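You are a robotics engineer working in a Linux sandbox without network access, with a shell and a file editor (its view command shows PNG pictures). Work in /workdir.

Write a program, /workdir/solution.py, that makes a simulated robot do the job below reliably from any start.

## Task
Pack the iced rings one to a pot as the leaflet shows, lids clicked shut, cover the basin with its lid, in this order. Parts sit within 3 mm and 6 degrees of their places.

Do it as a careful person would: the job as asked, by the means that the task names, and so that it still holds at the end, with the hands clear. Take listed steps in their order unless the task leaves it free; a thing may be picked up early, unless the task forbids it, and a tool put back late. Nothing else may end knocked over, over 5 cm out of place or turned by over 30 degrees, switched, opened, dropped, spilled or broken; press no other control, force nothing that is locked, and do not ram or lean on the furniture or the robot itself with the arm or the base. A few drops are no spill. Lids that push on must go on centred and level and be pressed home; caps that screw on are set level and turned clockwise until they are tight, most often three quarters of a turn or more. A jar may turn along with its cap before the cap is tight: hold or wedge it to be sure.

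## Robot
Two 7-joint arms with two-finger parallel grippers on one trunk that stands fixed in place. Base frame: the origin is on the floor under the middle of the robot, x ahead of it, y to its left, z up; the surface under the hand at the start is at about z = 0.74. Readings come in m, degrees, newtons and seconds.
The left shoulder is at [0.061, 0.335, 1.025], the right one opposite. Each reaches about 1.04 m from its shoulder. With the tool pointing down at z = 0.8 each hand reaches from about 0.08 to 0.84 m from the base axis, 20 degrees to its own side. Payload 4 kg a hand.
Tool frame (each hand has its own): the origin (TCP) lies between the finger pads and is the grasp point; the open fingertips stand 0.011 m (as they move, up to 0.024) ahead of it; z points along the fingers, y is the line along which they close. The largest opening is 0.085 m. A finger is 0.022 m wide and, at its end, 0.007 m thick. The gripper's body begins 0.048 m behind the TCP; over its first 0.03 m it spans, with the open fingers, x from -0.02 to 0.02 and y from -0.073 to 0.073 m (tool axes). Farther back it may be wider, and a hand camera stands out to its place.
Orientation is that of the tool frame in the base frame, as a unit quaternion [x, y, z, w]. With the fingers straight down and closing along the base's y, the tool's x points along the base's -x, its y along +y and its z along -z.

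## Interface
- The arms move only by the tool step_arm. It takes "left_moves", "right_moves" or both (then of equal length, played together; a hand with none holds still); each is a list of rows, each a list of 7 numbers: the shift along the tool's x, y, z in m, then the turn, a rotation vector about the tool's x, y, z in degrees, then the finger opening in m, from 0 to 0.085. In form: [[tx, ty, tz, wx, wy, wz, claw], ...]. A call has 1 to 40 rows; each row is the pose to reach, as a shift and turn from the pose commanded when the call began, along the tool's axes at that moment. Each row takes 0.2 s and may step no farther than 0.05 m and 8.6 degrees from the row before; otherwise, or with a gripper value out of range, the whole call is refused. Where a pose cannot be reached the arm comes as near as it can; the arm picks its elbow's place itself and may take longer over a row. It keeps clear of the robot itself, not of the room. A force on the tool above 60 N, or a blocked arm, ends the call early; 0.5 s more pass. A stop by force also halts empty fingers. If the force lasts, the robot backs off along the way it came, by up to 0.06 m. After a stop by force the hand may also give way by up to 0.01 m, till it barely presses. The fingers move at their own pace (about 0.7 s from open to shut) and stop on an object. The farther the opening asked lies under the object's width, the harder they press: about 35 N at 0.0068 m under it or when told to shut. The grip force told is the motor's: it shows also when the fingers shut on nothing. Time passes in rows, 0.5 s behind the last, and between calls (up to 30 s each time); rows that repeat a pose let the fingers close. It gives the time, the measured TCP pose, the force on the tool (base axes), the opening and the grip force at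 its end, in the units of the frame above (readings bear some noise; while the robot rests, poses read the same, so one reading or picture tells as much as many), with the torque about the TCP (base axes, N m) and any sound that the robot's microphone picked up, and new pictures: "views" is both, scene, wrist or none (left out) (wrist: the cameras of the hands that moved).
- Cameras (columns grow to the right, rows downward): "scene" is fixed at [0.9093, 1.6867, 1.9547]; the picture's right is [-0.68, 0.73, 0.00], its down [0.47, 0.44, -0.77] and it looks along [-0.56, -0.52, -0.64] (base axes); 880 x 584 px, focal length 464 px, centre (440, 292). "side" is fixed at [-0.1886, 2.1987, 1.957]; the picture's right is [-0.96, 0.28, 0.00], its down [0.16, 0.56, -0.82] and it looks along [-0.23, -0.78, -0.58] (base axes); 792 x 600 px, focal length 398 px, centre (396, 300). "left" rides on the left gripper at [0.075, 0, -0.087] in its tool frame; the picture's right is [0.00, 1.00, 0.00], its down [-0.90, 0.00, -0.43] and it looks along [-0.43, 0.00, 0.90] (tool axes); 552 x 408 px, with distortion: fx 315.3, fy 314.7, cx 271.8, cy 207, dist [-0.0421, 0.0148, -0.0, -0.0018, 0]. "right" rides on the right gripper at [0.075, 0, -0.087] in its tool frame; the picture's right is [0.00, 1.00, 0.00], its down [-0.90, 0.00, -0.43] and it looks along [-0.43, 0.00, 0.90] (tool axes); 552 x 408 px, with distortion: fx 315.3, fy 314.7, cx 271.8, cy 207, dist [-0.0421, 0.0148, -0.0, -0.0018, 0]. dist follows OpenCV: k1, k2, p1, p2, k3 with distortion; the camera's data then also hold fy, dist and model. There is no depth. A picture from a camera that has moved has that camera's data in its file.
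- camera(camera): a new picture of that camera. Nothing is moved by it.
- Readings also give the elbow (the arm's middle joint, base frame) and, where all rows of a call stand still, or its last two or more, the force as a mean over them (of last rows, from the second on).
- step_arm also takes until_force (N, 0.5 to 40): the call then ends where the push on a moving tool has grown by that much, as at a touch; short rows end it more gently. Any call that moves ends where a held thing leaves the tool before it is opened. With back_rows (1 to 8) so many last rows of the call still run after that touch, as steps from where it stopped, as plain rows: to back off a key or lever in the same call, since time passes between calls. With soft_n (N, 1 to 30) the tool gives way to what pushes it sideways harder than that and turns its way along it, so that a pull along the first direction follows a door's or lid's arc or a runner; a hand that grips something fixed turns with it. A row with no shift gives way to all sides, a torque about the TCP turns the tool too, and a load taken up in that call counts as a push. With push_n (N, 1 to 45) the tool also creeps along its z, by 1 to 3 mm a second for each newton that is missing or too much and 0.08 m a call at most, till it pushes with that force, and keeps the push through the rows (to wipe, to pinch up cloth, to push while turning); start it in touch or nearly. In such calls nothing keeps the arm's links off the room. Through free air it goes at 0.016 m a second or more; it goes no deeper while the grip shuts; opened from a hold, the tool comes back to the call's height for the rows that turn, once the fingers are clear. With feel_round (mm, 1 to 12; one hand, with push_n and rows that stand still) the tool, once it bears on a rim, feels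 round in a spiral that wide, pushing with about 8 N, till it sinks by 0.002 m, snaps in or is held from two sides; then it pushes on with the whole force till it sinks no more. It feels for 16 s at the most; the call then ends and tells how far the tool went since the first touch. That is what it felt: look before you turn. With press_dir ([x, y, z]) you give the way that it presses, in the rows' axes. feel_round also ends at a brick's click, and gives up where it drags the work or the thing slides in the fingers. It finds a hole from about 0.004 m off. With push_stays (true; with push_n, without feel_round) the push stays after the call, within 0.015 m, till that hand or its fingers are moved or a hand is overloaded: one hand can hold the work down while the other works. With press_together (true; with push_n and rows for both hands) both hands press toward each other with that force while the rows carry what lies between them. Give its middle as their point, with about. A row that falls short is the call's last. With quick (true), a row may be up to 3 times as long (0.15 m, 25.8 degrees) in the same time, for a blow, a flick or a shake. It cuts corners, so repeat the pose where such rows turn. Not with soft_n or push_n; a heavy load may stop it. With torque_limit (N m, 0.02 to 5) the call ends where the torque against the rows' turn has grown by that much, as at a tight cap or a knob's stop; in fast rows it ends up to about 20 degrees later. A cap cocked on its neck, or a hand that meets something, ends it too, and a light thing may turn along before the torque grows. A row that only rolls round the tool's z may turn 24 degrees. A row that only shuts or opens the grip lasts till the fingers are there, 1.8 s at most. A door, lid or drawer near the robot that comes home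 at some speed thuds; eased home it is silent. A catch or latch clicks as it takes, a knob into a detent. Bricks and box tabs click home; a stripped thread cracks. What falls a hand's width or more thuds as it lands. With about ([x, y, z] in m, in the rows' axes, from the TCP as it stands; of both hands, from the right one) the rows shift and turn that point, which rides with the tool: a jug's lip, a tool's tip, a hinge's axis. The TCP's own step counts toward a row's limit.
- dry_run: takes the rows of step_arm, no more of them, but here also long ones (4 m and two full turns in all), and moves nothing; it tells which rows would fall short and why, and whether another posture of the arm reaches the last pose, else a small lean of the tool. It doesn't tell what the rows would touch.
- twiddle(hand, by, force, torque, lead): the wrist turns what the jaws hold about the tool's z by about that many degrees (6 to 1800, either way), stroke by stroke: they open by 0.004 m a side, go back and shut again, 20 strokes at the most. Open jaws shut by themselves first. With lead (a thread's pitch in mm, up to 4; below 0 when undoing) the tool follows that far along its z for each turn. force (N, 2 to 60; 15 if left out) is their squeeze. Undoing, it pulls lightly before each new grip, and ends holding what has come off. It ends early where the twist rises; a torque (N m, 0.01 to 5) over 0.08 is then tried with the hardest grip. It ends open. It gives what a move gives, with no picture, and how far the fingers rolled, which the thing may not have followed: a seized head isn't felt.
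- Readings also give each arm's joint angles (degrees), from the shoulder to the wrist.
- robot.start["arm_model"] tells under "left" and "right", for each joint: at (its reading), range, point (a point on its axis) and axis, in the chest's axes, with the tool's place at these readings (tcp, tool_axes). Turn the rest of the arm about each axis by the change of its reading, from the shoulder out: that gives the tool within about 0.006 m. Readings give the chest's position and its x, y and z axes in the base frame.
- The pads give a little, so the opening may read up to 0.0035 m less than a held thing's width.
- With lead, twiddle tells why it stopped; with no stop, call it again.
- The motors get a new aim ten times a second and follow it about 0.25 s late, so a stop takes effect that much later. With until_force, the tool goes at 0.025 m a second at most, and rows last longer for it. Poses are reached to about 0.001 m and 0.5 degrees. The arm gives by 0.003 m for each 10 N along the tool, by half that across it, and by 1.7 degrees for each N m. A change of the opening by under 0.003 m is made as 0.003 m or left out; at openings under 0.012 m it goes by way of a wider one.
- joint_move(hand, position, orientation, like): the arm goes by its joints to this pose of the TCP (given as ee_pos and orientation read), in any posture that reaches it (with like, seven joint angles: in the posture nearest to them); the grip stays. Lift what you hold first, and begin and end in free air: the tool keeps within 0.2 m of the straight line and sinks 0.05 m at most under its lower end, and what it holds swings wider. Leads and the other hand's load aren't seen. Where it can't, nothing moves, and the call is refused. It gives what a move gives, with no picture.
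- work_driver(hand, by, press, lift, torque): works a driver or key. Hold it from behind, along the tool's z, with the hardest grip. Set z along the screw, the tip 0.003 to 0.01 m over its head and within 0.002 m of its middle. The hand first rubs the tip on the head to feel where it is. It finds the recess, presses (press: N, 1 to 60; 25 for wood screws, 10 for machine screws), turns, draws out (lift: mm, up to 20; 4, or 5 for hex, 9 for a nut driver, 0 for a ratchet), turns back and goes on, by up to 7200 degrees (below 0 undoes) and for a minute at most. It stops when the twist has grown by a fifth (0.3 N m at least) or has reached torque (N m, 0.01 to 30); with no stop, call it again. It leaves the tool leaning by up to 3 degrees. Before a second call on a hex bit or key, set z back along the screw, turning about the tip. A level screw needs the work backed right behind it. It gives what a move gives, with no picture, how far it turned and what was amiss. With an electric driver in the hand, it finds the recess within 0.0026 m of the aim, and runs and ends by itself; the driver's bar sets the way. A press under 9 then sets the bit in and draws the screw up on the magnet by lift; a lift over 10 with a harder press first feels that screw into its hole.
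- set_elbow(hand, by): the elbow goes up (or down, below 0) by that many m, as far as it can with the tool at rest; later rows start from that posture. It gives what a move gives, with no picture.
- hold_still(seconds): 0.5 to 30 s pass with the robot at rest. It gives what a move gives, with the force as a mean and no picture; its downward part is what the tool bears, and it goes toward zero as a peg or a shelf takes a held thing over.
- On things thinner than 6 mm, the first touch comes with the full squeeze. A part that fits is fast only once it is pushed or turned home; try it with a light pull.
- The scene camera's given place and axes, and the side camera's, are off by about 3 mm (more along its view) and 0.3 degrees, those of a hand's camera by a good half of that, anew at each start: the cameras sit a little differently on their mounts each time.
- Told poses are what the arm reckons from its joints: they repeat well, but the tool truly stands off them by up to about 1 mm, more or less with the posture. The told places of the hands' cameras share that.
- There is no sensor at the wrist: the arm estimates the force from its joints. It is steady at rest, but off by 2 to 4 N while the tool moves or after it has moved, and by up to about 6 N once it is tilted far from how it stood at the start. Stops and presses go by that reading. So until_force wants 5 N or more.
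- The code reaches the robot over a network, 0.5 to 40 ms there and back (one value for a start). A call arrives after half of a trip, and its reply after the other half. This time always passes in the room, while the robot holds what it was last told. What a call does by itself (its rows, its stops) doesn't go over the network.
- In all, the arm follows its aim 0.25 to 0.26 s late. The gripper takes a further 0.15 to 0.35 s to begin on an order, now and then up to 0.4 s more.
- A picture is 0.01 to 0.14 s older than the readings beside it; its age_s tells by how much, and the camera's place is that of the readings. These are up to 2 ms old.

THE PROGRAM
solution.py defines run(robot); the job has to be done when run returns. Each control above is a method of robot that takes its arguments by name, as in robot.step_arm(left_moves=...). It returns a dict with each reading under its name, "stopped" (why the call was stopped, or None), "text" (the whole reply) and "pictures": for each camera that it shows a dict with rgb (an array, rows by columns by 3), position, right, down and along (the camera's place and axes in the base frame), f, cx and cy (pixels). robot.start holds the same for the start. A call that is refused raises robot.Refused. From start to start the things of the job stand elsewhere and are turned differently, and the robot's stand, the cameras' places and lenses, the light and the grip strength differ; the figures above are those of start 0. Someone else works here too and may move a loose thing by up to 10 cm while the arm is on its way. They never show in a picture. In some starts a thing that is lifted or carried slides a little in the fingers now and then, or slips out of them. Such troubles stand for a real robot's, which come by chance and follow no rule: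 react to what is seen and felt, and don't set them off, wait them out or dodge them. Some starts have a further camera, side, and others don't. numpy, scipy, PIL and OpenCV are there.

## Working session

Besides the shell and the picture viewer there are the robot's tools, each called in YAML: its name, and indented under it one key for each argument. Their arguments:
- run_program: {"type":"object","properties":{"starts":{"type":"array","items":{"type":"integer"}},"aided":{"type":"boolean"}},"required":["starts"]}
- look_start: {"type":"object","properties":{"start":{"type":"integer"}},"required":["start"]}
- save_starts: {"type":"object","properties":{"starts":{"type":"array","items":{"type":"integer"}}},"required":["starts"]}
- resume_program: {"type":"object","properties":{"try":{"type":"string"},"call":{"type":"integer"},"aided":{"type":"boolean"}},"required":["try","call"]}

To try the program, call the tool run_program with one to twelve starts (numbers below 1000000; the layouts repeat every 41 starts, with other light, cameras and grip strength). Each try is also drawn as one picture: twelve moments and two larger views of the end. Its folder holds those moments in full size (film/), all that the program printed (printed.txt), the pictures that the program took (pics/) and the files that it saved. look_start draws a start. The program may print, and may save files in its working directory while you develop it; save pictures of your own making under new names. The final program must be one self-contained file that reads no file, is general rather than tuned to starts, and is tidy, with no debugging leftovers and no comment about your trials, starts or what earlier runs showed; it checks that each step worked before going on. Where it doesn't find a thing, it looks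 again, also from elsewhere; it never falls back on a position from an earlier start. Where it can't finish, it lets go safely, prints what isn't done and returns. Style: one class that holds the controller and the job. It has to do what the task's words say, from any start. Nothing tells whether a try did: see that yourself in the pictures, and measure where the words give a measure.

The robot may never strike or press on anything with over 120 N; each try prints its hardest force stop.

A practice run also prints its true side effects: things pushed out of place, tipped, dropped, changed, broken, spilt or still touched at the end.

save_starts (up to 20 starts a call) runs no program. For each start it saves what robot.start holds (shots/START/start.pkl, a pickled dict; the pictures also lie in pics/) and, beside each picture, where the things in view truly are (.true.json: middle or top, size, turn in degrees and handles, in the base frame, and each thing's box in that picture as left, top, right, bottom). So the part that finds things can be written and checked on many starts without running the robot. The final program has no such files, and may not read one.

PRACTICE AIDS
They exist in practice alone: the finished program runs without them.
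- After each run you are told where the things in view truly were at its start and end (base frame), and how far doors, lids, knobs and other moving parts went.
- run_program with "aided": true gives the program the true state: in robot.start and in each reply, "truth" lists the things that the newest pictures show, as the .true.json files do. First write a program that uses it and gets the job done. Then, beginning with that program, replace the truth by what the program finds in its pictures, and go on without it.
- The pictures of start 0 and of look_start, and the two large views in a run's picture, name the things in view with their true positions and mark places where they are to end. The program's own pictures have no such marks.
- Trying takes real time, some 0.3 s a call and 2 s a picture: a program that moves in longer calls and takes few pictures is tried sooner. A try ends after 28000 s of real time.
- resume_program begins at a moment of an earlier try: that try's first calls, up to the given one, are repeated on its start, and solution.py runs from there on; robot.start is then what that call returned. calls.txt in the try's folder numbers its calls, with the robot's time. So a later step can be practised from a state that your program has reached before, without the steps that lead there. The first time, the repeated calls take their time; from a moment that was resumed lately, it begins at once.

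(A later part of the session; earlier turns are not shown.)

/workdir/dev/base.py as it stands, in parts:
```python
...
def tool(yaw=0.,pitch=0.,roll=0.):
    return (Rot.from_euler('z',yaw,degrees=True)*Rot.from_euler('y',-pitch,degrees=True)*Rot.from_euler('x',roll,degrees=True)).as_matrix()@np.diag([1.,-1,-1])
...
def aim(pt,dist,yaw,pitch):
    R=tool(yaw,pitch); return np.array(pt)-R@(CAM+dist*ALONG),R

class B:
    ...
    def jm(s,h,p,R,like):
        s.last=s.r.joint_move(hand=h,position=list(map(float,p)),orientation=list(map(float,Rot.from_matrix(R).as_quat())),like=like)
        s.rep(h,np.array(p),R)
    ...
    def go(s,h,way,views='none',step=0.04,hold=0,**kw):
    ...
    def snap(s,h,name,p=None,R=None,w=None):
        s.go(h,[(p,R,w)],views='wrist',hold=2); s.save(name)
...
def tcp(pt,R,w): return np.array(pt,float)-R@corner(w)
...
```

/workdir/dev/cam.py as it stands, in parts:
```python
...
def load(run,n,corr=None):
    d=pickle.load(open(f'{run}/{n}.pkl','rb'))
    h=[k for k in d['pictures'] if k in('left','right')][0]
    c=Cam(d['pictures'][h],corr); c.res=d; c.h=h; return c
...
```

View /workdir/v/a.png

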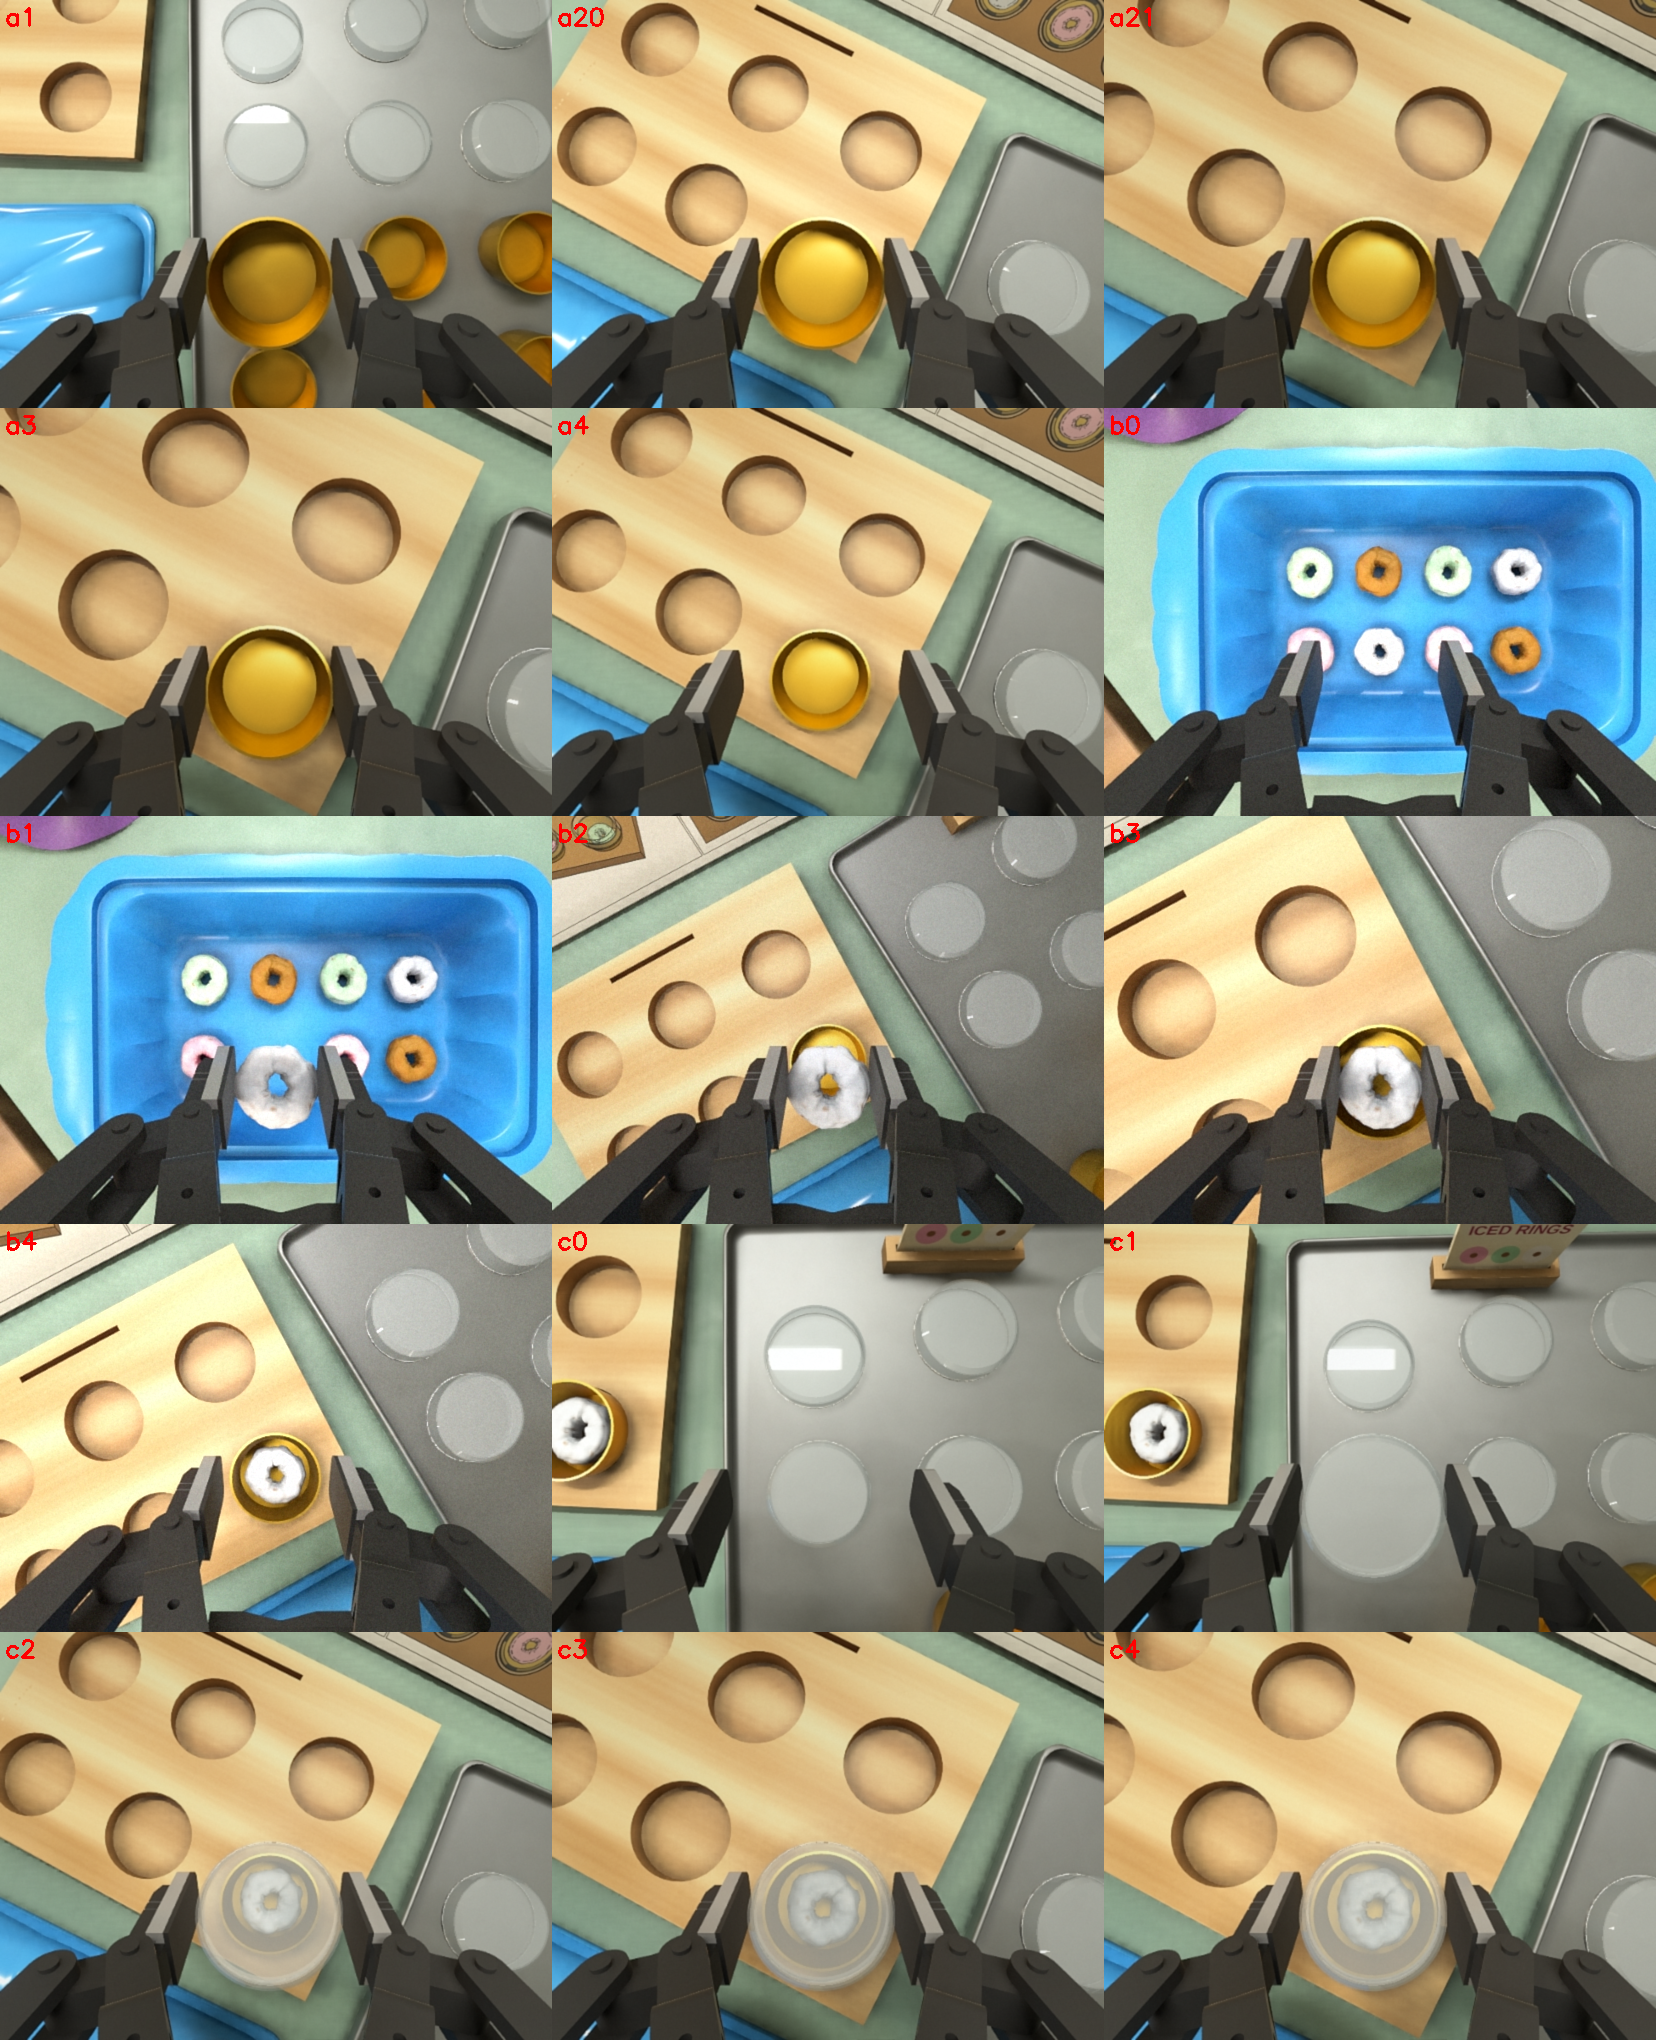

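```bash
cd /workdir; grep -h -o "stopped in row.*" runs/*/printed.txt | cut -c1-700 | sort | uniq | head -8; grep -h -i "heard\|reach" runs/*/printed.txt | cut -c1-900 | sed 's/.*q \[/q [/' | head -8
python3 - <<'E'
import pickle,json,numpy as np,glob
st=pickle.load(open('shots/0/start.pkl','rb'))
print(st.keys()); print(st['arm_model']['right']); print({k:v for k,v in st['pictures']['right'].items() if k!='rgb'})
for s in range(40):
    T=json.load(open(f'shots/{s}/pics/000_scene.true.json'))['things']
    b=[t for t in T if t['name']=='filling board'][0]; sg=[t for t in T if t['name']=='flavour sign']
    r=np.array([t['centre'] for t in T if t['name']=='iced ring']); p=np.array([t['centre'] for t in T if t['name']=='biscuit pot'])
    print(s,b['centre'],b['yaw'],b['foot_top_z'],sg[0]['centre'][:2] if sg else None,'rings',r.mean(0).round(2)[:2] if len(r) else None,'pots',p.min(0)[:2],p.max(0)[:2])
E
```

```text
stopped in row 6 (right hand): the force on the tool changed by as much as was asked; the commanded pose now lies on the row's line, as far along as the tool got ["stopped in row 6 (right hand): the force on the tool changed by as much as was asked; the commanded pose now lies on the row's line, as far along as the tool got"]
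stopped in row 7 (right hand): the force on the tool changed by as much as was asked; the commanded pose now lies on the row's line, as far along as the tool got ["stopped in row 7 (right hand): the force on the tool changed by as much as was asked; the commanded pose now lies on the row's line, as far along as the tool got"]
stopped in row 8 (right hand): the force on the tool changed by as much as was asked; the commanded pose now lies on the row's line, as far along as the tool got ["stopped in row 8 (right hand): the force on the tool changed by as much as was asked; the commanded pose now lies on the row's line, as far along as the tool got"]
stopped in row 9 (right hand): the force on the tool changed by as much as was asked; the commanded pose now lies on the row's line, as far along as the tool got ["stopped in row 9 (right hand): the force on the tool changed by as much as was asked; the commanded pose now lies on the row's line, as far along as the tool got"]
q [37.4, 70.8, 2.6, 1.1, 9.3, 91.6, 144.7] ['right hand out of reach, approached as far as the arm can: row 3 (row 3: joint 4 at its end (1 is at the shoulder); short by 0.03 m and 0.0 degrees)', "right joints allow a turn about the tool's z of: [320.0, -30.0]"]
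q [27.7, 65.1, 9.9, 2.1, -0.6, 94.2, 154.9] ['right hand out of reach, approached as far as the arm can: row 5 (row 5: joint 4 at its end (1 is at the shoulder); short by 0.035 m and 0.0 degrees)', "right joints allow a turn about the tool's z of: [330.0, -20.0]"]
q [28.5, 65.1, 12.1, 2.3, -2.6, 93.6, 154.0] ['right hand out of reach, approached as far as the arm can: row 1 (row 1: joint 4 at its end (1 is at the shoulder); short by 0.024 m and 0.0 degrees)', "right joints allow a turn about the tool's z of: [330.0, -20.0]"]
q [26.7, 66.5, 17.8, 2.3, -11.6, 98.0, 155.6] ['right hand out of reach, approached as far as the arm can: row 2 (row 2: joint 4 at its end (1 is at the shoulder); short by 0.033 m and 7.0 degrees)', "right joints allow a turn about the tool's z of: [330.0, -10.0]"]
q [-84  47 -72 145 -24 -37  66]  ['left hand out of reach, approached as far as the arm can: row 6 (row 6: joint 4 at its end (1 is at the shoulder); short by 0.005 m and 2.0 degrees)']
q [ 29  46  -5  96  38  11 -42]  ['heard: snap']
right hand out of reach, approached as far as the arm can: row 1
every row is in reach
dict_keys(['stopped', 'text', 'time_s', 'left_ee_pos', 'left_orientation', 'left_contact_force', 'left_wrist_torque', 'left_width', 'left_finger_force', 'left_joint angles', 'left_elbow', 'right_ee_pos', 'right_orientation', 'right_contact_force', 'right_wrist_torque', 'right_width', 'right_finger_force', 'right_joint angles', 'right_elbow', 'chest position', 'chest axes', 'pictures', 'arm_model'])
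{'at': [44.38, 21.37, -1.24, 87.68, 0.48, 70.96, 134.32], 'range': [[-175.0, 175.0], [-126.0, 126.0], [-175.0, 175.0], [2.0, 145.0], [-175.0, 175.0], [-117.0, 117.0], [-175.0, 175.0]], 'point': [[0.06, -0.33, -0.1284], [0.0638, -0.3338, 0.0], [0.123, -0.2848, 0.1959], [0.1732, -0.2267, 0.3919], [0.3063, -0.0812, 0.3239], [0.3761, -0.0095, 0.2893], [0.376, -0.0094, 0.1219]], 'axis': [[0.0, 0.0, 1.0], [-0.6995, 0.7147, 0.0], [-0.2604, -0.2549, -0.9313], [-0.7137, 0.7004, 0.0079], [-0.6603, -0.6764, 0.3264], [-0.7156, 0.6985, 0.0], [0.0001, 0.0002, 1.0]], 'slides': [False, False, False, False, False, False, False], 'tcp': [0.376, -0.0094, -0.0202], 'tool_axes': [[-1.0, -0.0002, 0.0001], [-0.0002, 1.0, -0.0002], [-0.0001, -0.0002, -1.0]]}
{'position': array([ 0.301 , -0.0097,  1.0917]), 'right': array([3.e-04, 1.e+00, 2.e-04]), 'down': array([ 9.029e-01, -3.000e-04,  4.298e-01]), 'along': array([ 4.298e-01,  2.000e-04, -9.029e-01]), 'f': 315.3, 'cx': 271.8, 'cy': 207.0, 'fy': 314.7, 'dist': array([-0.0421,  0.0148, -0.    , -0.0018,  0.    ]), 'model': 'radial', 'age_s': 0.121}
0 [0.67, 0.081, 0.748] -92.0 [0.74, 0.757] [0.727, -0.211] rings [0.6  0.48] pots [ 0.424 -0.307] [ 0.509 -0.132]
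1 [0.723, 0.061, 0.748] -91.0 [0.74, 0.757] [0.778, -0.259] rings [0.57 0.4 ] pots [ 0.456 -0.354] [ 0.56  -0.174]
2 [0.671, -0.013, 0.748] -87.0 [0.74, 0.757] [0.734, -0.359] rings [0.48 0.34] pots [ 0.425 -0.439] [ 0.521 -0.249]
3 [0.679, 0.06, 0.748] -91.0 [0.74, 0.757] [0.72, -0.285] rings [0.52 0.39] pots [ 0.408 -0.343] [ 0.508 -0.174]
4 [0.673, -0.073, 0.748] -88.0 [0.74, 0.757] [0.727, -0.411] rings [0.54 0.28] pots [ 0.41  -0.501] [ 0.512 -0.304]
5 [0.773, 0.066, 0.748] -89.0 [0.74, 0.757] [0.829, -0.252] rings [0.65 0.45] pots [ 0.523 -0.321] [ 0.615 -0.143]
6 [0.674, -0.018, 0.748] -87.0 [0.74, 0.757] [0.739, -0.343] rings [0.53 0.36] pots [ 0.414 -0.437] [ 0.521 -0.263]
7 [0.665, 0.035, 0.748] -90.0 [0.74, 0.757] [0.723, -0.279] rings [0.49 0.4 ] pots [ 0.419 -0.355] [ 0.502 -0.193]
8 [0.718, 0.036, 0.748] -90.0 [0.74, 0.757] [0.765, -0.293] rings [0.67 0.41] pots [ 0.446 -0.389] [ 0.546 -0.202]
9 [0.715, -0.065, 0.748] -90.0 [0.74, 0.757] [0.778, -0.375] rings [0.59 0.27] pots [ 0.468 -0.463] [ 0.559 -0.276]
10 [0.665, -0.065, 0.748] -90.0 [0.74, 0.757] [0.728, -0.37] rings [0.52 0.32] pots [ 0.406 -0.456] [ 0.507 -0.284]
11 [0.615, 0.035, 0.748] -90.0 [0.74, 0.757] [0.671, -0.264] rings [0.56 0.35] pots [ 0.355 -0.348] [ 0.451 -0.171]
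12 [0.67, -0.021, 0.748] -88.0 [0.74, 0.757] [0.726, -0.333] rings [0.51 0.33] pots [ 0.404 -0.441] [ 0.507 -0.252]
13 [0.665, -0.015, 0.748] -90.0 [0.74, 0.757] [0.735, -0.332] rings [0.56 0.31] pots [ 0.412 -0.436] [ 0.515 -0.247]
14 [0.628, 0.135, 0.748] -89.0 [0.74, 0.757] [0.668, -0.273] rings [0.45 0.46] pots [ 0.353 -0.336] [ 0.457 -0.143]
15 [0.776, 0.107, 0.748] -89.0 [0.74, 0.757] [0.829, -0.244] rings [0.67 0.47] pots [ 0.513 -0.361] [ 0.615 -0.181]
16 [0.72, 0.096, 0.748] -93.0 [0.74, 0.757] [0.775, -0.231] rings [0.59 0.43] pots [ 0.453 -0.312] [ 0.556 -0.14 ]
17 [0.672, 0.032, 0.748] -92.0 [0.74, 0.757] [0.719, -0.277] rings [0.61 0.37] pots [ 0.395 -0.389] [ 0.498 -0.192]
18 [0.765, 0.035, 0.748] -90.0 [0.74, 0.757] [0.818, -0.278] rings [0.64 0.37] pots [ 0.495 -0.37 ] [ 0.597 -0.194]
19 [0.726, -0.058, 0.748] -90.0 [0.74, 0.757] [0.779, -0.381] rings [0.68 0.32] pots [ 0.461 -0.472] [ 0.56  -0.286]
20 [0.776, 0.004, 0.748] -90.0 [0.74, 0.757] [0.814, -0.335] rings [0.64 0.37] pots [ 0.51  -0.437] [ 0.598 -0.261]
21 [0.616, 0.028, 0.748] -89.0 [0.74, 0.757] [0.674, -0.268] rings [0.61 0.42] pots [ 0.37  -0.372] [ 0.459 -0.196]
22 [0.715, 0.135, 0.748] -90.0 [0.74, 0.757] [0.77, -0.183] rings [0.69 0.5 ] pots [ 0.468 -0.276] [ 0.551 -0.102]
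23 [0.777, 0.121, 0.748] -89.0 [0.74, 0.757] [0.813, -0.175] rings [0.65 0.49] pots [ 0.509 -0.277] [ 0.597 -0.101]
24 [0.675, 0.026, 0.748] -88.0 [0.74, 0.757] [0.722, -0.26] rings [0.54 0.39] pots [ 0.418 -0.363] [ 0.507 -0.187]
25 [0.715, 0.035, 0.748] -90.0 [0.74, 0.757] [0.766, -0.291] rings [0.69 0.37] pots [ 0.453 -0.394] [ 0.547 -0.21 ]
26 [0.62, 0.074, 0.748] -93.0 [0.74, 0.757] [0.68, -0.217] rings [0.53 0.45] pots [ 0.376 -0.338] [ 0.471 -0.144]
27 [0.73, -0.076, 0.748] -90.0 [0.74, 0.757] [0.768, -0.363] rings [0.61 0.28] pots [ 0.457 -0.462] [ 0.551 -0.287]
28 [0.723, 0.073, 0.748] -94.0 [0.74, 0.757] [0.774, -0.236] rings [0.67 0.44] pots [ 0.446 -0.354] [ 0.556 -0.148]
29 [0.719, -0.01, 0.748] -89.0 [0.74, 0.757] [0.77, -0.346] rings [0.58 0.32] pots [ 0.448 -0.424] [ 0.559 -0.228]
30 [0.617, 0.075, 0.748] -89.0 [0.74, 0.757] [0.682, -0.243] rings [0.54 0.4 ] pots [ 0.381 -0.326] [ 0.462 -0.153]
31 [0.771, 0.054, 0.748] -93.0 [0.74, 0.757] [0.826, -0.316] rings [0.66 0.4 ] pots [ 0.519 -0.38 ] [ 0.615 -0.201]
32 [0.665, 0.041, 0.748] -91.0 [0.74, 0.757] [0.727, -0.263] rings [0.62 0.42] pots [ 0.397 -0.389] [ 0.519 -0.208]
33 [0.773, 0.05, 0.748] -86.0 [0.74, 0.757] [0.833, -0.239] rings [0.62 0.46] pots [ 0.518 -0.344] [ 0.614 -0.16 ]
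34 [0.729, 0.087, 0.748] -90.0 [0.74, 0.757] [0.773, -0.242] rings [0.65 0.45] pots [ 0.468 -0.313] [ 0.558 -0.136]
35 [0.723, 0.039, 0.748] -93.0 [0.74, 0.757] [0.785, -0.268] rings [0.63 0.42] pots [ 0.465 -0.375] [ 0.564 -0.182]
36 [0.78, 0.091, 0.748] -90.0 [0.74, 0.757] [0.822, -0.215] rings [0.66 0.42] pots [ 0.512 -0.343] [ 0.603 -0.156]
37 [0.623, -0.024, 0.748] -91.0 [0.74, 0.757] [0.678, -0.346] rings [0.55 0.35] pots [ 0.377 -0.433] [ 0.457 -0.261]
38 [0.666, 0.059, 0.748] -91.0 [0.74, 0.757] [0.735, -0.243] rings [0.54 0.44] pots [ 0.429 -0.351] [ 0.521 -0.179]
39 [0.673, -0.02, 0.748] -90.0 [0.74, 0.757] [0.727, -0.35] rings [0.55 0.33] pots [ 0.427 -0.441] [ 0.507 -0.268]
```

```bash
cd /workdir; cat > dev/survey.py <<'E'
def run(robot):
    b=B(robot); Z=np.array([0,0,1.])
    T=robot.start['truth']; T=T['things'] if isinstance(T,dict) else T
    def all_(n): return [np.array(t['centre']) for t in T if t['name']==n]
    bd=all_('filling board')[0]; pots=all_('biscuit pot'); rings=all_('iced ring')
    b.jm('left',[0.45,0.35,1.1],tool(0,10),[0,15,0,100,0,55,0])
    b.jm('right',[0.45,-0.2,1.1],tool(0,10),[0,15,0,100,0,55,0])
    sh={'left':np.array([.061,.335]),'right':np.array([.061,-.335])}
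    def az(h,p): d=p[:2]-sh[h]; return np.degrees(np.arctan2(d[1],d[0]))
    def shot(h,n,p,R,w=.085):
        b.snap(h,n,p,R,w)
    shot('right','r_over',[.56,-.15,1.14],tool(0,25.5))
    shot('left','l_over',[.54,.35,1.14],tool(0,25.5))
    T2=b.last['truth']
    def calib(h):
        c=np.r_[bd[:2],.757]; a=az(h,c); s=1 if h=='left' else -1
        for k,(yaw,pit,d) in enumerate([(a,28,.33),(a-s*30,45,.24),(a+s*35,45,.26),(a,52,.2)]):
            p,R=aim(c,d,yaw,pit); p=p-R[:,0]*.03; shot(h,f'{h[0]}_cal{k}',p,R)
    calib('right')
    pm=np.mean(pots,0); R=tool(0,25.5)
    shot('right','r_tray',[pm[0]+.06,pm[1],.97],R)
    for k in(0,len(pots)-1):
        R=tool(0 if pots[k][0]>.45 else -40,25); shot('right',f'r_pot{k>0:d}',tcp([*pots[k][:2],.761],R,.052)+.06*Z,R,.085)
    for k,(dx,dy) in enumerate([(.12,.086),(.2,-.086),(.2,0)]):
        R=tool(0,(25,30,40)[k]); shot('right',f'r_lid{k}',tcp([pm[0]+dx,pm[1]+dy,.747],R,.058)+.06*Z,R,.085)
    sg=all_('flavour sign'); sg=sg[0] if sg else pm+[.26,0,0]
    R=tool(0,50)
    shot('right','r_sign0',np.array([sg[0]-.01,sg[1],.88]),R)
    shot('right','r_sign1',np.array([sg[0],sg[1],.835]),R)
    b.go('right',[(np.array([sg[0]-.1,sg[1],.95]),R,None),([.42,-.25,1.0],tool(0,10),None)])
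    calib('left')
    rm=np.mean(rings,0) if rings else np.array([.58,.4,.75]); R=tool(0,25.5)
    shot('left','l_basin0',[rm[0]-.05,rm[1],.96],R)
    R=tool(30,25.5); shot('left','l_basin1',[rm[0]-.04,rm[1]-.02,.90],R)
    for k in(0,-1):
        if rings: R=tool(-20*k,25); shot('left',f'l_ring{-k}',tcp([*rings[k][:2],.747],R,.036)+.08*Z,R,.085)
    k=bd+[-.2,0,0]; R=tool(-30,15)
    shot('left','l_cover0',[k[0]-.02,k[1],.96],R)
    shot('left','l_cover1',[k[0],k[1],.85],tool(-60,5))
E
cat dev/base.py dev/survey.py > solution.py
python3 - <<'E'
import pickle,numpy as np,cv2
for s in range(40):
    d=pickle.load(open(f'/workdir/shots/{s}/start.pkl','rb'))
    o=[]
    for h in('right','left'):
        im=d['pictures'][h]['rgb'].astype(np.float32)
        g=im[...,1]; m=(im[...,1]>im[...,0]+8)&(im[...,1]>im[...,2]+5)
        n=np.median(np.abs(g-cv2.medianBlur(im[...,1].astype(np.uint8),3))[m]+0) if m.any() else 0
        o.append((np.median(im[m],0).astype(int).tolist() if m.any() else None, round(float(np.std((g-cv2.GaussianBlur(g,(0,0),1))[cv2.erode(m.astype(np.uint8),np.ones((9,9)))>0])),1)))
    print(s,o)
E
```

```text
0 [([137, 158, 135], 0.7), ([171, 194, 168], 1.7)]
1 [([154, 173, 153], 1.2), ([160, 188, 174], 1.1)]
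2 [([125, 151, 139], 0.8), ([122, 149, 137], 1.1)]
3 [([168, 189, 170], 0.9), ([199, 231, 203], 0.8)]
4 [([117, 141, 122], 1.5), ([124, 145, 126], 1.9)]
5 [([119, 138, 122], 2.0), ([147, 177, 163], 1.8)]
6 [([147, 164, 138], 0.8), ([124, 147, 127], 0.8)]
7 [([154, 183, 163], 2.1), ([140, 167, 148], 0.9)]
8 [([170, 194, 173], 1.7), ([143, 165, 145], 0.6)]
9 [([127, 154, 144], 1.0), ([123, 147, 134], 1.1)]
10 [([159, 175, 152], 1.2), ([154, 175, 153], 0.9)]
11 [([94, 112, 98], 1.1), ([119, 142, 126], 1.4)]
12 [([108, 131, 122], 1.4), ([119, 137, 121], 1.4)]
13 [([125, 142, 121], 1.5), ([124, 142, 122], 1.9)]
14 [([142, 168, 146], 0.9), ([140, 163, 141], 1.1)]
15 [([120, 139, 121], 1.2), ([121, 139, 117], 0.8)]
16 [([103, 122, 106], 2.1), ([144, 166, 144], 1.1)]
17 [([121, 146, 132], 1.0), ([124, 150, 135], 1.6)]
18 [([149, 166, 141], 0.9), ([153, 174, 150], 0.8)]
19 [([133, 156, 134], 1.5), ([146, 169, 148], 1.5)]
20 [([157, 176, 155], 1.1), ([154, 180, 160], 1.8)]
21 [([131, 149, 127], 0.9), ([135, 155, 135], 0.9)]
22 [([114, 138, 120], 1.0), ([126, 141, 120], 1.9)]
23 [([163, 179, 157], 0.7), ([152, 185, 172], 1.8)]
24 [([145, 174, 158], 1.4), ([108, 133, 123], 1.0)]
25 [([114, 127, 110], 0.7), ([183, 199, 171], 0.8)]
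26 [([130, 163, 149], 1.3), ([118, 147, 133], 1.0)]
27 [([138, 161, 141], 0.7), ([141, 166, 148], 1.2)]
28 [([137, 158, 143], 1.1), ([150, 179, 164], 1.0)]
29 [([150, 168, 141], 1.4), ([172, 202, 176], 1.0)]
30 [([109, 129, 113], 1.3), ([132, 157, 135], 0.6)]
31 [([127, 153, 136], 1.9), ([109, 129, 111], 1.4)]
32 [([163, 184, 166], 0.9), ([191, 216, 189], 0.9)]
33 [([135, 180, 160], 2.0), ([132, 147, 121], 0.9)]
34 [([186, 206, 166], 1.0), ([146, 170, 149], 1.2)]
35 [([128, 150, 128], 1.1), ([129, 156, 136], 2.0)]
36 [([107, 130, 119], 1.6), ([132, 159, 146], 1.5)]
37 [([104, 132, 120], 0.9), ([116, 144, 127], 1.0)]
38 [([129, 155, 138], 1.7), ([150, 175, 151], 1.2)]
39 [([111, 133, 119], 1.8), ([119, 140, 123], 1.9)]
```

run_program:
  starts: [3,4,5,11,14,16,23,25,32,33,34,36]
  aided: true

```text
start 3: the program ran to its end; ended at 72 s after 27 calls; force stops 0; side effects: none; picture: runs/010_start3/film.png
truly, at the start (base frame, m): filling board middle [0.679, 0.06, 0.748], turned -91.0 degrees; biscuit pot middle [0.408, -0.174, 0.756], turned 167.0 degrees; iced ring middle [0.55, 0.422, 0.75], turned -1.0 degrees; biscuit pot middle [0.428, -0.271, 0.756], turned -8.0 degrees; iced ring middle [0.488, 0.32, 0.75], turned 49.0 degrees; biscuit pot middle [0.414, -0.343, 0.756], turned -95.0 degrees; iced ring middle [0.549, 0.37, 0.75], turned 99.0 degrees; biscuit pot middle [0.508, -0.179, 0.756], turned -95.0 degrees; iced ring middle [0.492, 0.476, 0.75], turned 149.0 degrees; biscuit pot middle [0.5, -0.264, 0.756], turned -95.0 degrees; iced ring middle [0.548, 0.318, 0.75], turned -161.0 degrees; biscuit pot middle [0.497, -0.333, 0.756], turned 87.0 degrees; iced ring middle [0.49, 0.424, 0.75], turned -111.0 degrees; flavour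 sign middle [0.72, -0.285, 0.774], turned -95.0 degrees; pot lid middle [0.587, -0.186, 0.752], turned -95.0 degrees; pot lid middle [0.579, -0.272, 0.752], turned -95.0 degrees
truly, at the end (base frame, m): filling board middle [0.679, 0.06, 0.748], turned -91.0 degrees; biscuit pot middle [0.408, -0.174, 0.756], turned 167.0 degrees; iced ring middle [0.55, 0.422, 0.75], turned -1.0 degrees; biscuit pot middle [0.428, -0.271, 0.756], turned -8.0 degrees; iced ring middle [0.488, 0.32, 0.75], turned 49.0 degrees; biscuit pot middle [0.414, -0.343, 0.756], turned -95.0 degrees; iced ring middle [0.549, 0.37, 0.75], turned 99.0 degrees; biscuit pot middle [0.508, -0.179, 0.756], turned -95.0 degrees; iced ring middle [0.492, 0.476, 0.75], turned 149.0 degrees; biscuit pot middle [0.5, -0.264, 0.756], turned -95.0 degrees; iced ring middle [0.548, 0.318, 0.75], turned -161.0 degrees; biscuit pot middle [0.497, -0.333, 0.756], turned 87.0 degrees; iced ring middle [0.49, 0.424, 0.75], turned -111.0 degrees; flavour sign middle [0.72, -0.285, 0.774], turned -95.0 degrees; pot lid middle [0.587, -0.186, 0.752], turned -95.0 degrees; pot lid middle [0.579, -0.272, 0.752], turned -95.0 degrees
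  
r t 32.4 p [ 0.518  -0.2612  0.9691] err [-1.2 -0.5 -0.9] ang 0.48 F [-2.9, -0.2, -0.2] w 0.0852 0.0 q [ 42  12  36 117  -9  28  -1]  
r t 34.5 p [ 0.4098 -0.1747  0.8429] err [ 0.8  0.1 -1.3] ang 0.38 F [-2.5, 1.3, -1.2] w 0.0852 0.2 q [ 87  40  63 125 -24  28 -52]  
r t 37.0 p [ 0.4981 -0.3334  0.8444] err [-0.2 -0.4  0.2] ang 0.21 F [-2.5, -0.1, -1.2] w 0.0852 0.1 q [ -1  24   0 130   1   1   0]  
r t 39.0 p [ 0.5812 -0.1739  0.8293] err [0.2 0.8 0.2] ang 0.21 F [-2.3, 0.0, -0.7] w 0.0852 0.1 q [ 34  36  18 111  -7  12 -15]  
r t 40.9 p [ 0.6588 -0.3476  0.8284] err [-0.3 -0.9 -0.8] ang 0.49 F [-1.3, 0.1, 0.4] w 0.0852 0.1 q [ -4  39  -3 106   0   5   3]  
r t 42.4 p [ 0.6562 -0.261   0.8289] err [ 1.  -0.3  0.1] ang 0.17 F [-1.8, 0.1, 0.6] w 0.0852 0.1 q [ 15  40   8 115  -8 -14  -2]  
r t 43.8 p [ 0.7101 -0.2846  0.8809] err [0.1 0.4 0.9] ang 0.42 F [-3.8, 0.2, -1.0] w 0.0852 0.1 q [ 10  38   5 112  -8 -21   2]  
r t 45.1 p [ 0.7197 -0.2846  0.8341] err [-0.3  0.4 -0.9] ang 0.25 F [-3.7, -0.6, -0.2] w 0.0852 0.1 q [  8  45   3 111  -7 -26   0]  
r t 47.9 p [ 0.4194 -0.2499  0.9997] err [-0.6  0.1 -0.3] ang 0.24 F [-1.1, -0.1, -0.5] w 0.0852 0.0 q [ 48   4  36 113   0  54 -12]  
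l t 50.6 p [0.6176 0.0871 0.9595] err [-0.7  0.1 -1.1] ang 0.16 F [1.9, 0.3, 0.7] w 0.0852 0.0 q [18 28 -8 94  8 30 -5]  
l t 52.5 p [0.6249 0.1359 0.848 ] err [0.6 0.7 0.5] ang 0.17 F [3.6, 0.0, 0.5] w 0.0852 0.1 q [-28  54 -49 107  18   3  40]  
l t 55.9 p [0.5806 0.0407 0.8659] err [-0.5 -0.3 -0.4] ang 0.44 F [1.7, 0.2, 1.0] w 0.0852 0.1 q [  52   40    8  106 -101  -32   53]  
l t 58.7 p [0.6007 0.0956 0.8002] err [-0.2  0.9  0.5] ang 0.19 F [4.8, -0.9, -1.1] w 0.0852 0.1 q [ 12  50 -15 126  -7 -48  15]  
l t 61.4 p [0.4686 0.3873 0.9606] err [-0.9 -1.   0.6] ang 0.36 F [1.4, -0.1, -0.1] w 0.0852 0.0 q [-25   6 -15 124  -7  25  17]  
l t 63.6 p [0.4802 0.3684 0.8998] err [ 0.7  0.1 -0.2] ang 0.33 F [1.3, 0.6, 0.4] w 0.0852 0.1 q [ 27  17  28 127  20  17 -50]  
l t 65.5 p [0.5501 0.4223 0.8525] err [-0.3  0.3  0.2] ang 0.13 F [2.4, -1.5, -0.3] w 0.0852 0.1 q [-28  30 -18 118  18   9  -4]  
l t 67.0 p [0.4907 0.4238 0.8523] err [ 0.4 -0.3  0. ] ang 0.35 F [2.0, 0.8, 1.6] w 0.0852 0.0 q [ -2  23   9 129  11   3 -21]  
l t 70.0 p [0.459  0.0596 0.9606] err [ 0.  -0.4  0.6] ang 0.27 F [0.4, -1.0, -1.1] w 0.0852 0.0 q [ 26  19 -12 103   8  43 -12]  
l t 71.9 p [0.4788 0.0607 0.8494] err [-0.2  0.7 -0.6] ang 0.35 F [0.8, 0.5, 0.8] w 0.0852 0.0 q [ 19  37 -19  97  13  44  17]

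start 4: the program ran to its end; ended at 73 s after 27 calls; force stops 0; side effects: none; picture: runs/010_start4/film.png
truly, at the start (base frame, m): filling board middle [0.673, -0.073, 0.748], turned -88.0 degrees; biscuit pot middle [0.433, -0.304, 0.756], turned -94.0 degrees; iced ring middle [0.526, 0.32, 0.75], turned 65.0 degrees; biscuit pot middle [0.412, -0.404, 0.756], turned -95.0 degrees; iced ring middle [0.595, 0.222, 0.75], turned 115.0 degrees; biscuit pot middle [0.41, -0.501, 0.756], turned -148.0 degrees; iced ring middle [0.573, 0.299, 0.75], turned 165.0 degrees; biscuit pot middle [0.512, -0.31, 0.756], turned -94.0 degrees; iced ring middle [0.453, 0.288, 0.75], turned -145.0 degrees; biscuit pot middle [0.506, -0.395, 0.756], turned -94.0 degrees; iced ring middle [0.62, 0.277, 0.75], turned -95.0 degrees; biscuit pot middle [0.5, -0.481, 0.756], turned -94.0 degrees; iced ring middle [0.501, 0.266, 0.75], turned -45.0 degrees; flavour sign middle [0.727, -0.411, 0.774], turned -94.0 degrees; pot lid middle [0.591, -0.315, 0.752], turned -94.0 degrees; pot lid middle [0.585, -0.401, 0.752], turned -94.0 degrees
truly, at the end (base frame, m): filling board middle [0.673, -0.073, 0.748], turned -88.0 degrees; biscuit pot middle [0.433, -0.304, 0.756], turned -94.0 degrees; iced ring middle [0.526, 0.32, 0.75], turned 65.0 degrees; biscuit pot middle [0.412, -0.404, 0.756], turned -95.0 degrees; iced ring middle [0.595, 0.222, 0.75], turned 115.0 degrees; biscuit pot middle [0.41, -0.501, 0.756], turned -148.0 degrees; iced ring middle [0.573, 0.299, 0.75], turned 165.0 degrees; biscuit pot middle [0.512, -0.31, 0.756], turned -94.0 degrees; iced ring middle [0.453, 0.288, 0.75], turned -145.0 degrees; biscuit pot middle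 [0.506, -0.395, 0.756], turned -94.0 degrees; iced ring middle [0.62, 0.277, 0.75], turned -95.0 degrees; biscuit pot middle [0.5, -0.481, 0.756], turned -94.0 degrees; iced ring middle [0.501, 0.266, 0.75], turned -45.0 degrees; flavour sign middle [0.727, -0.411, 0.774], turned -94.0 degrees; pot lid middle [0.591, -0.315, 0.752], turned -94.0 degrees; pot lid middle [0.585, -0.401, 0.752], turned -94.0 degrees
2.6 p [ 0.5226 -0.399   0.9701] err [0.4 0.2 0.1] ang 0.23 F [-0.2, 0.8, 0.7] w 0.0853 0.0 q [-23  12 -13 115  -5  28  15]  
r t 35.0 p [ 0.4338 -0.3058  0.8443] err [-0.2 -1.   0.1] ang 0.23 F [-0.7, 0.4, 1.7] w 0.0853 0.1 q [ 56  28  46 134   3  12 -59]  
r t 37.7 p [ 0.5022 -0.4808  0.8436] err [ 0.9  0.2 -0.6] ang 0.36 F [-0.9, -0.9, 0.6] w 0.0853 0.0 q [-49  31 -31 123  36   8 -10]  
r t 39.7 p [ 0.584  -0.3131  0.8299] err [0.  0.1 0.8] ang 0.23 F [-1.3, -0.5, 1.0] w 0.0853 0.1 q [ -1  33  -5 115  29   8 -30]  
r t 41.6 p [ 0.6612 -0.4859  0.828 ] err [-0.9 -0.7 -1.2] ang 0.27 F [-1.3, -0.9, 0.5] w 0.0853 0.0 q [-35  44 -25  99  32  12  -9]  
r t 43.1 p [ 0.659  -0.3992  0.8291] err [ 0.8 -0.   0.3] ang 0.12 F [0.1, -1.8, 1.6] w 0.0853 0.1 q [-11  40  -1 114  24 -15 -16]  
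r t 44.5 p [ 0.7164 -0.411   0.8799] err [-0.6  0.  -0.1] ang 0.13 F [-0.2, -0.2, 0.2] w 0.0853 0.1 q [-11  40   0 110  24 -21 -15]  
r t 45.8 p [ 0.7268 -0.4103  0.8347] err [-0.2  0.7 -0.3] ang 0.17 F [0.1, -0.5, 2.2] w 0.0853 0.0 q [ -9  46   2 109  21 -26 -13]  
r t 48.7 p [ 0.4201 -0.2509  1.0015] err [ 0.1 -0.9  1.5] ang 0.19 F [-0.8, 0.5, -1.1] w 0.0853 0.0 q [-27   8 -45 110  10  55 -23]  
l t 51.9 p [ 0.6182 -0.0369  0.9612] err [ 0.5 -0.8  0.6] ang 0.27 F [-0.7, 0.0, 1.2] w 0.0853 0.0 q [ 26  36 -12  81  12  37  -8]  
l t 53.8 p [0.6322 0.0112 0.8482] err [0.4 0.8 0.7] ang 0.16 F [0.0, 0.4, 0.5] w 0.0853 0.0 q [-14  57 -48  96  20   9  37]  
l t 57.0 p [ 0.5734 -0.0755  0.8658] err [ 0.1 -0.2 -0.5] ang 0.35 F [-2.2, 0.0, 0.4] w 0.0853 0.1 q [ 91  66  71  95 -56  26 -12]  
l t 59.7 p [ 0.6012 -0.0257  0.8005] err [-0.7 -0.1  0.8] ang 0.41 F [0.1, -0.3, 2.4] w 0.0853 0.1 q [ 25  51 -12 115  -8 -38  14]  
l t 62.4 p [0.4959 0.2795 0.9591] err [ 1.2  0.8 -0.9] ang 0.19 F [-1.0, -2.9, -0.4] w 0.0853 0.0 q [ 40  10  36 122  -8  25   0]  
l t 64.3 p [0.5046 0.2583 0.9005] err [-0.1 -0.4  0.5] ang 0.25 F [-2.3, -1.2, 1.3] w 0.0853 0.1 q [ 60  27  51 119  -6  24 -41]  
l t 66.3 p [0.5272 0.3201 0.8521] err [ 0.8  0.1 -0.2] ang 0.29 F [-1.0, -2.5, 1.3] w 0.0853 0.0 q [  3  25   2 125  -5   5   4]  
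l t 67.9 p [0.5008 0.2656 0.8522] err [-0.5 -0.5 -0.1] ang 0.33 F [-1.2, 2.1, 0.7] w 0.0853 0.1 q [ 45  28  35 126  -7  10 -29]  
l t 70.7 p [ 0.4541 -0.0727  0.9595] err [ 1.1  0.3 -0.5] ang 0.55 F [-0.4, 0.5, 2.2] w 0.0853 0.0 q [ 60  29  18  87  -5  50 -13]  
l t 72.6 p [ 0.4728 -0.0732  0.8501] err [-0.2 -0.2  0.1] ang 0.51 F [0.3, -0.5, -0.8] w 0.0853 0.1 q [45 43  4 80 -6 52 21]

start 5: the program ran to its end; ended at 70 s after 27 calls; force stops 0; side effects: none; picture: runs/010_start5/film.png
truly, at the start (base frame, m): filling board middle [0.773, 0.066, 0.748], turned -89.0 degrees; biscuit pot middle [0.536, -0.143, 0.756], turned -94.0 degrees; iced ring middle [0.607, 0.443, 0.75], turned 144.0 degrees; biscuit pot middle [0.53, -0.229, 0.756], turned -94.0 degrees; iced ring middle [0.717, 0.491, 0.75], turned -166.0 degrees; biscuit pot middle [0.523, -0.315, 0.756], turned -94.0 degrees; iced ring middle [0.638, 0.485, 0.75], turned -116.0 degrees; biscuit pot middle [0.615, -0.149, 0.756], turned -94.0 degrees; iced ring middle [0.625, 0.366, 0.75], turned -66.0 degrees; biscuit pot middle [0.609, -0.235, 0.756], turned -94.0 degrees; iced ring middle [0.668, 0.527, 0.75], turned -16.0 degrees; biscuit pot middle [0.602, -0.321, 0.756], turned -94.0 degrees; iced ring middle [0.655, 0.408, 0.75], turned 34.0 degrees; flavour sign middle [0.829, -0.252, 0.774], turned -94.0 degrees; pot lid middle [0.694, -0.155, 0.752], turned -94.0 degrees; pot lid middle [0.687, -0.241, 0.752], turned -94.0 degrees
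truly, at the end (base frame, m): filling board middle [0.773, 0.066, 0.748], turned -89.0 degrees; biscuit pot middle [0.536, -0.143, 0.756], turned -94.0 degrees; biscuit pot middle [0.53, -0.229, 0.756], turned -94.0 degrees; iced ring middle [0.717, 0.491, 0.75], turned -166.0 degrees; biscuit pot middle [0.523, -0.315, 0.756], turned -94.0 degrees; biscuit pot middle [0.615, -0.149, 0.756], turned -94.0 degrees; iced ring middle [0.625, 0.366, 0.75], turned -66.0 degrees; biscuit pot middle [0.609, -0.235, 0.756], turned -94.0 degrees; biscuit pot middle [0.602, -0.321, 0.756], turned -94.0 degrees; iced ring middle [0.655, 0.408, 0.75], turned 34.0 degrees; flavour sign middle [0.829, -0.252, 0.774], turned -94.0 degrees; pot lid middle [0.694, -0.155, 0.752], turned -94.0 degrees; pot lid middle [0.687, -0.241, 0.752], turned -94.0 degrees; pot lid middle [0.681, -0.327, 0.752], turned -94.0 degrees; pot lid middle [0.773, -0.161, 0.752], turned -94.0 degrees; pot lid middle [0.766, -0.247, 0.752], turned -94.0 degrees
 30  54   2  98   2 -25  -2]  
r t 31.6 p [ 0.6293 -0.2318  0.9712] err [0.1 0.2 1.2] ang 0.27 F [1.1, -0.1, 0.3] w 0.0851 0.1 q [23 25 15 96 -3 35 -9]  
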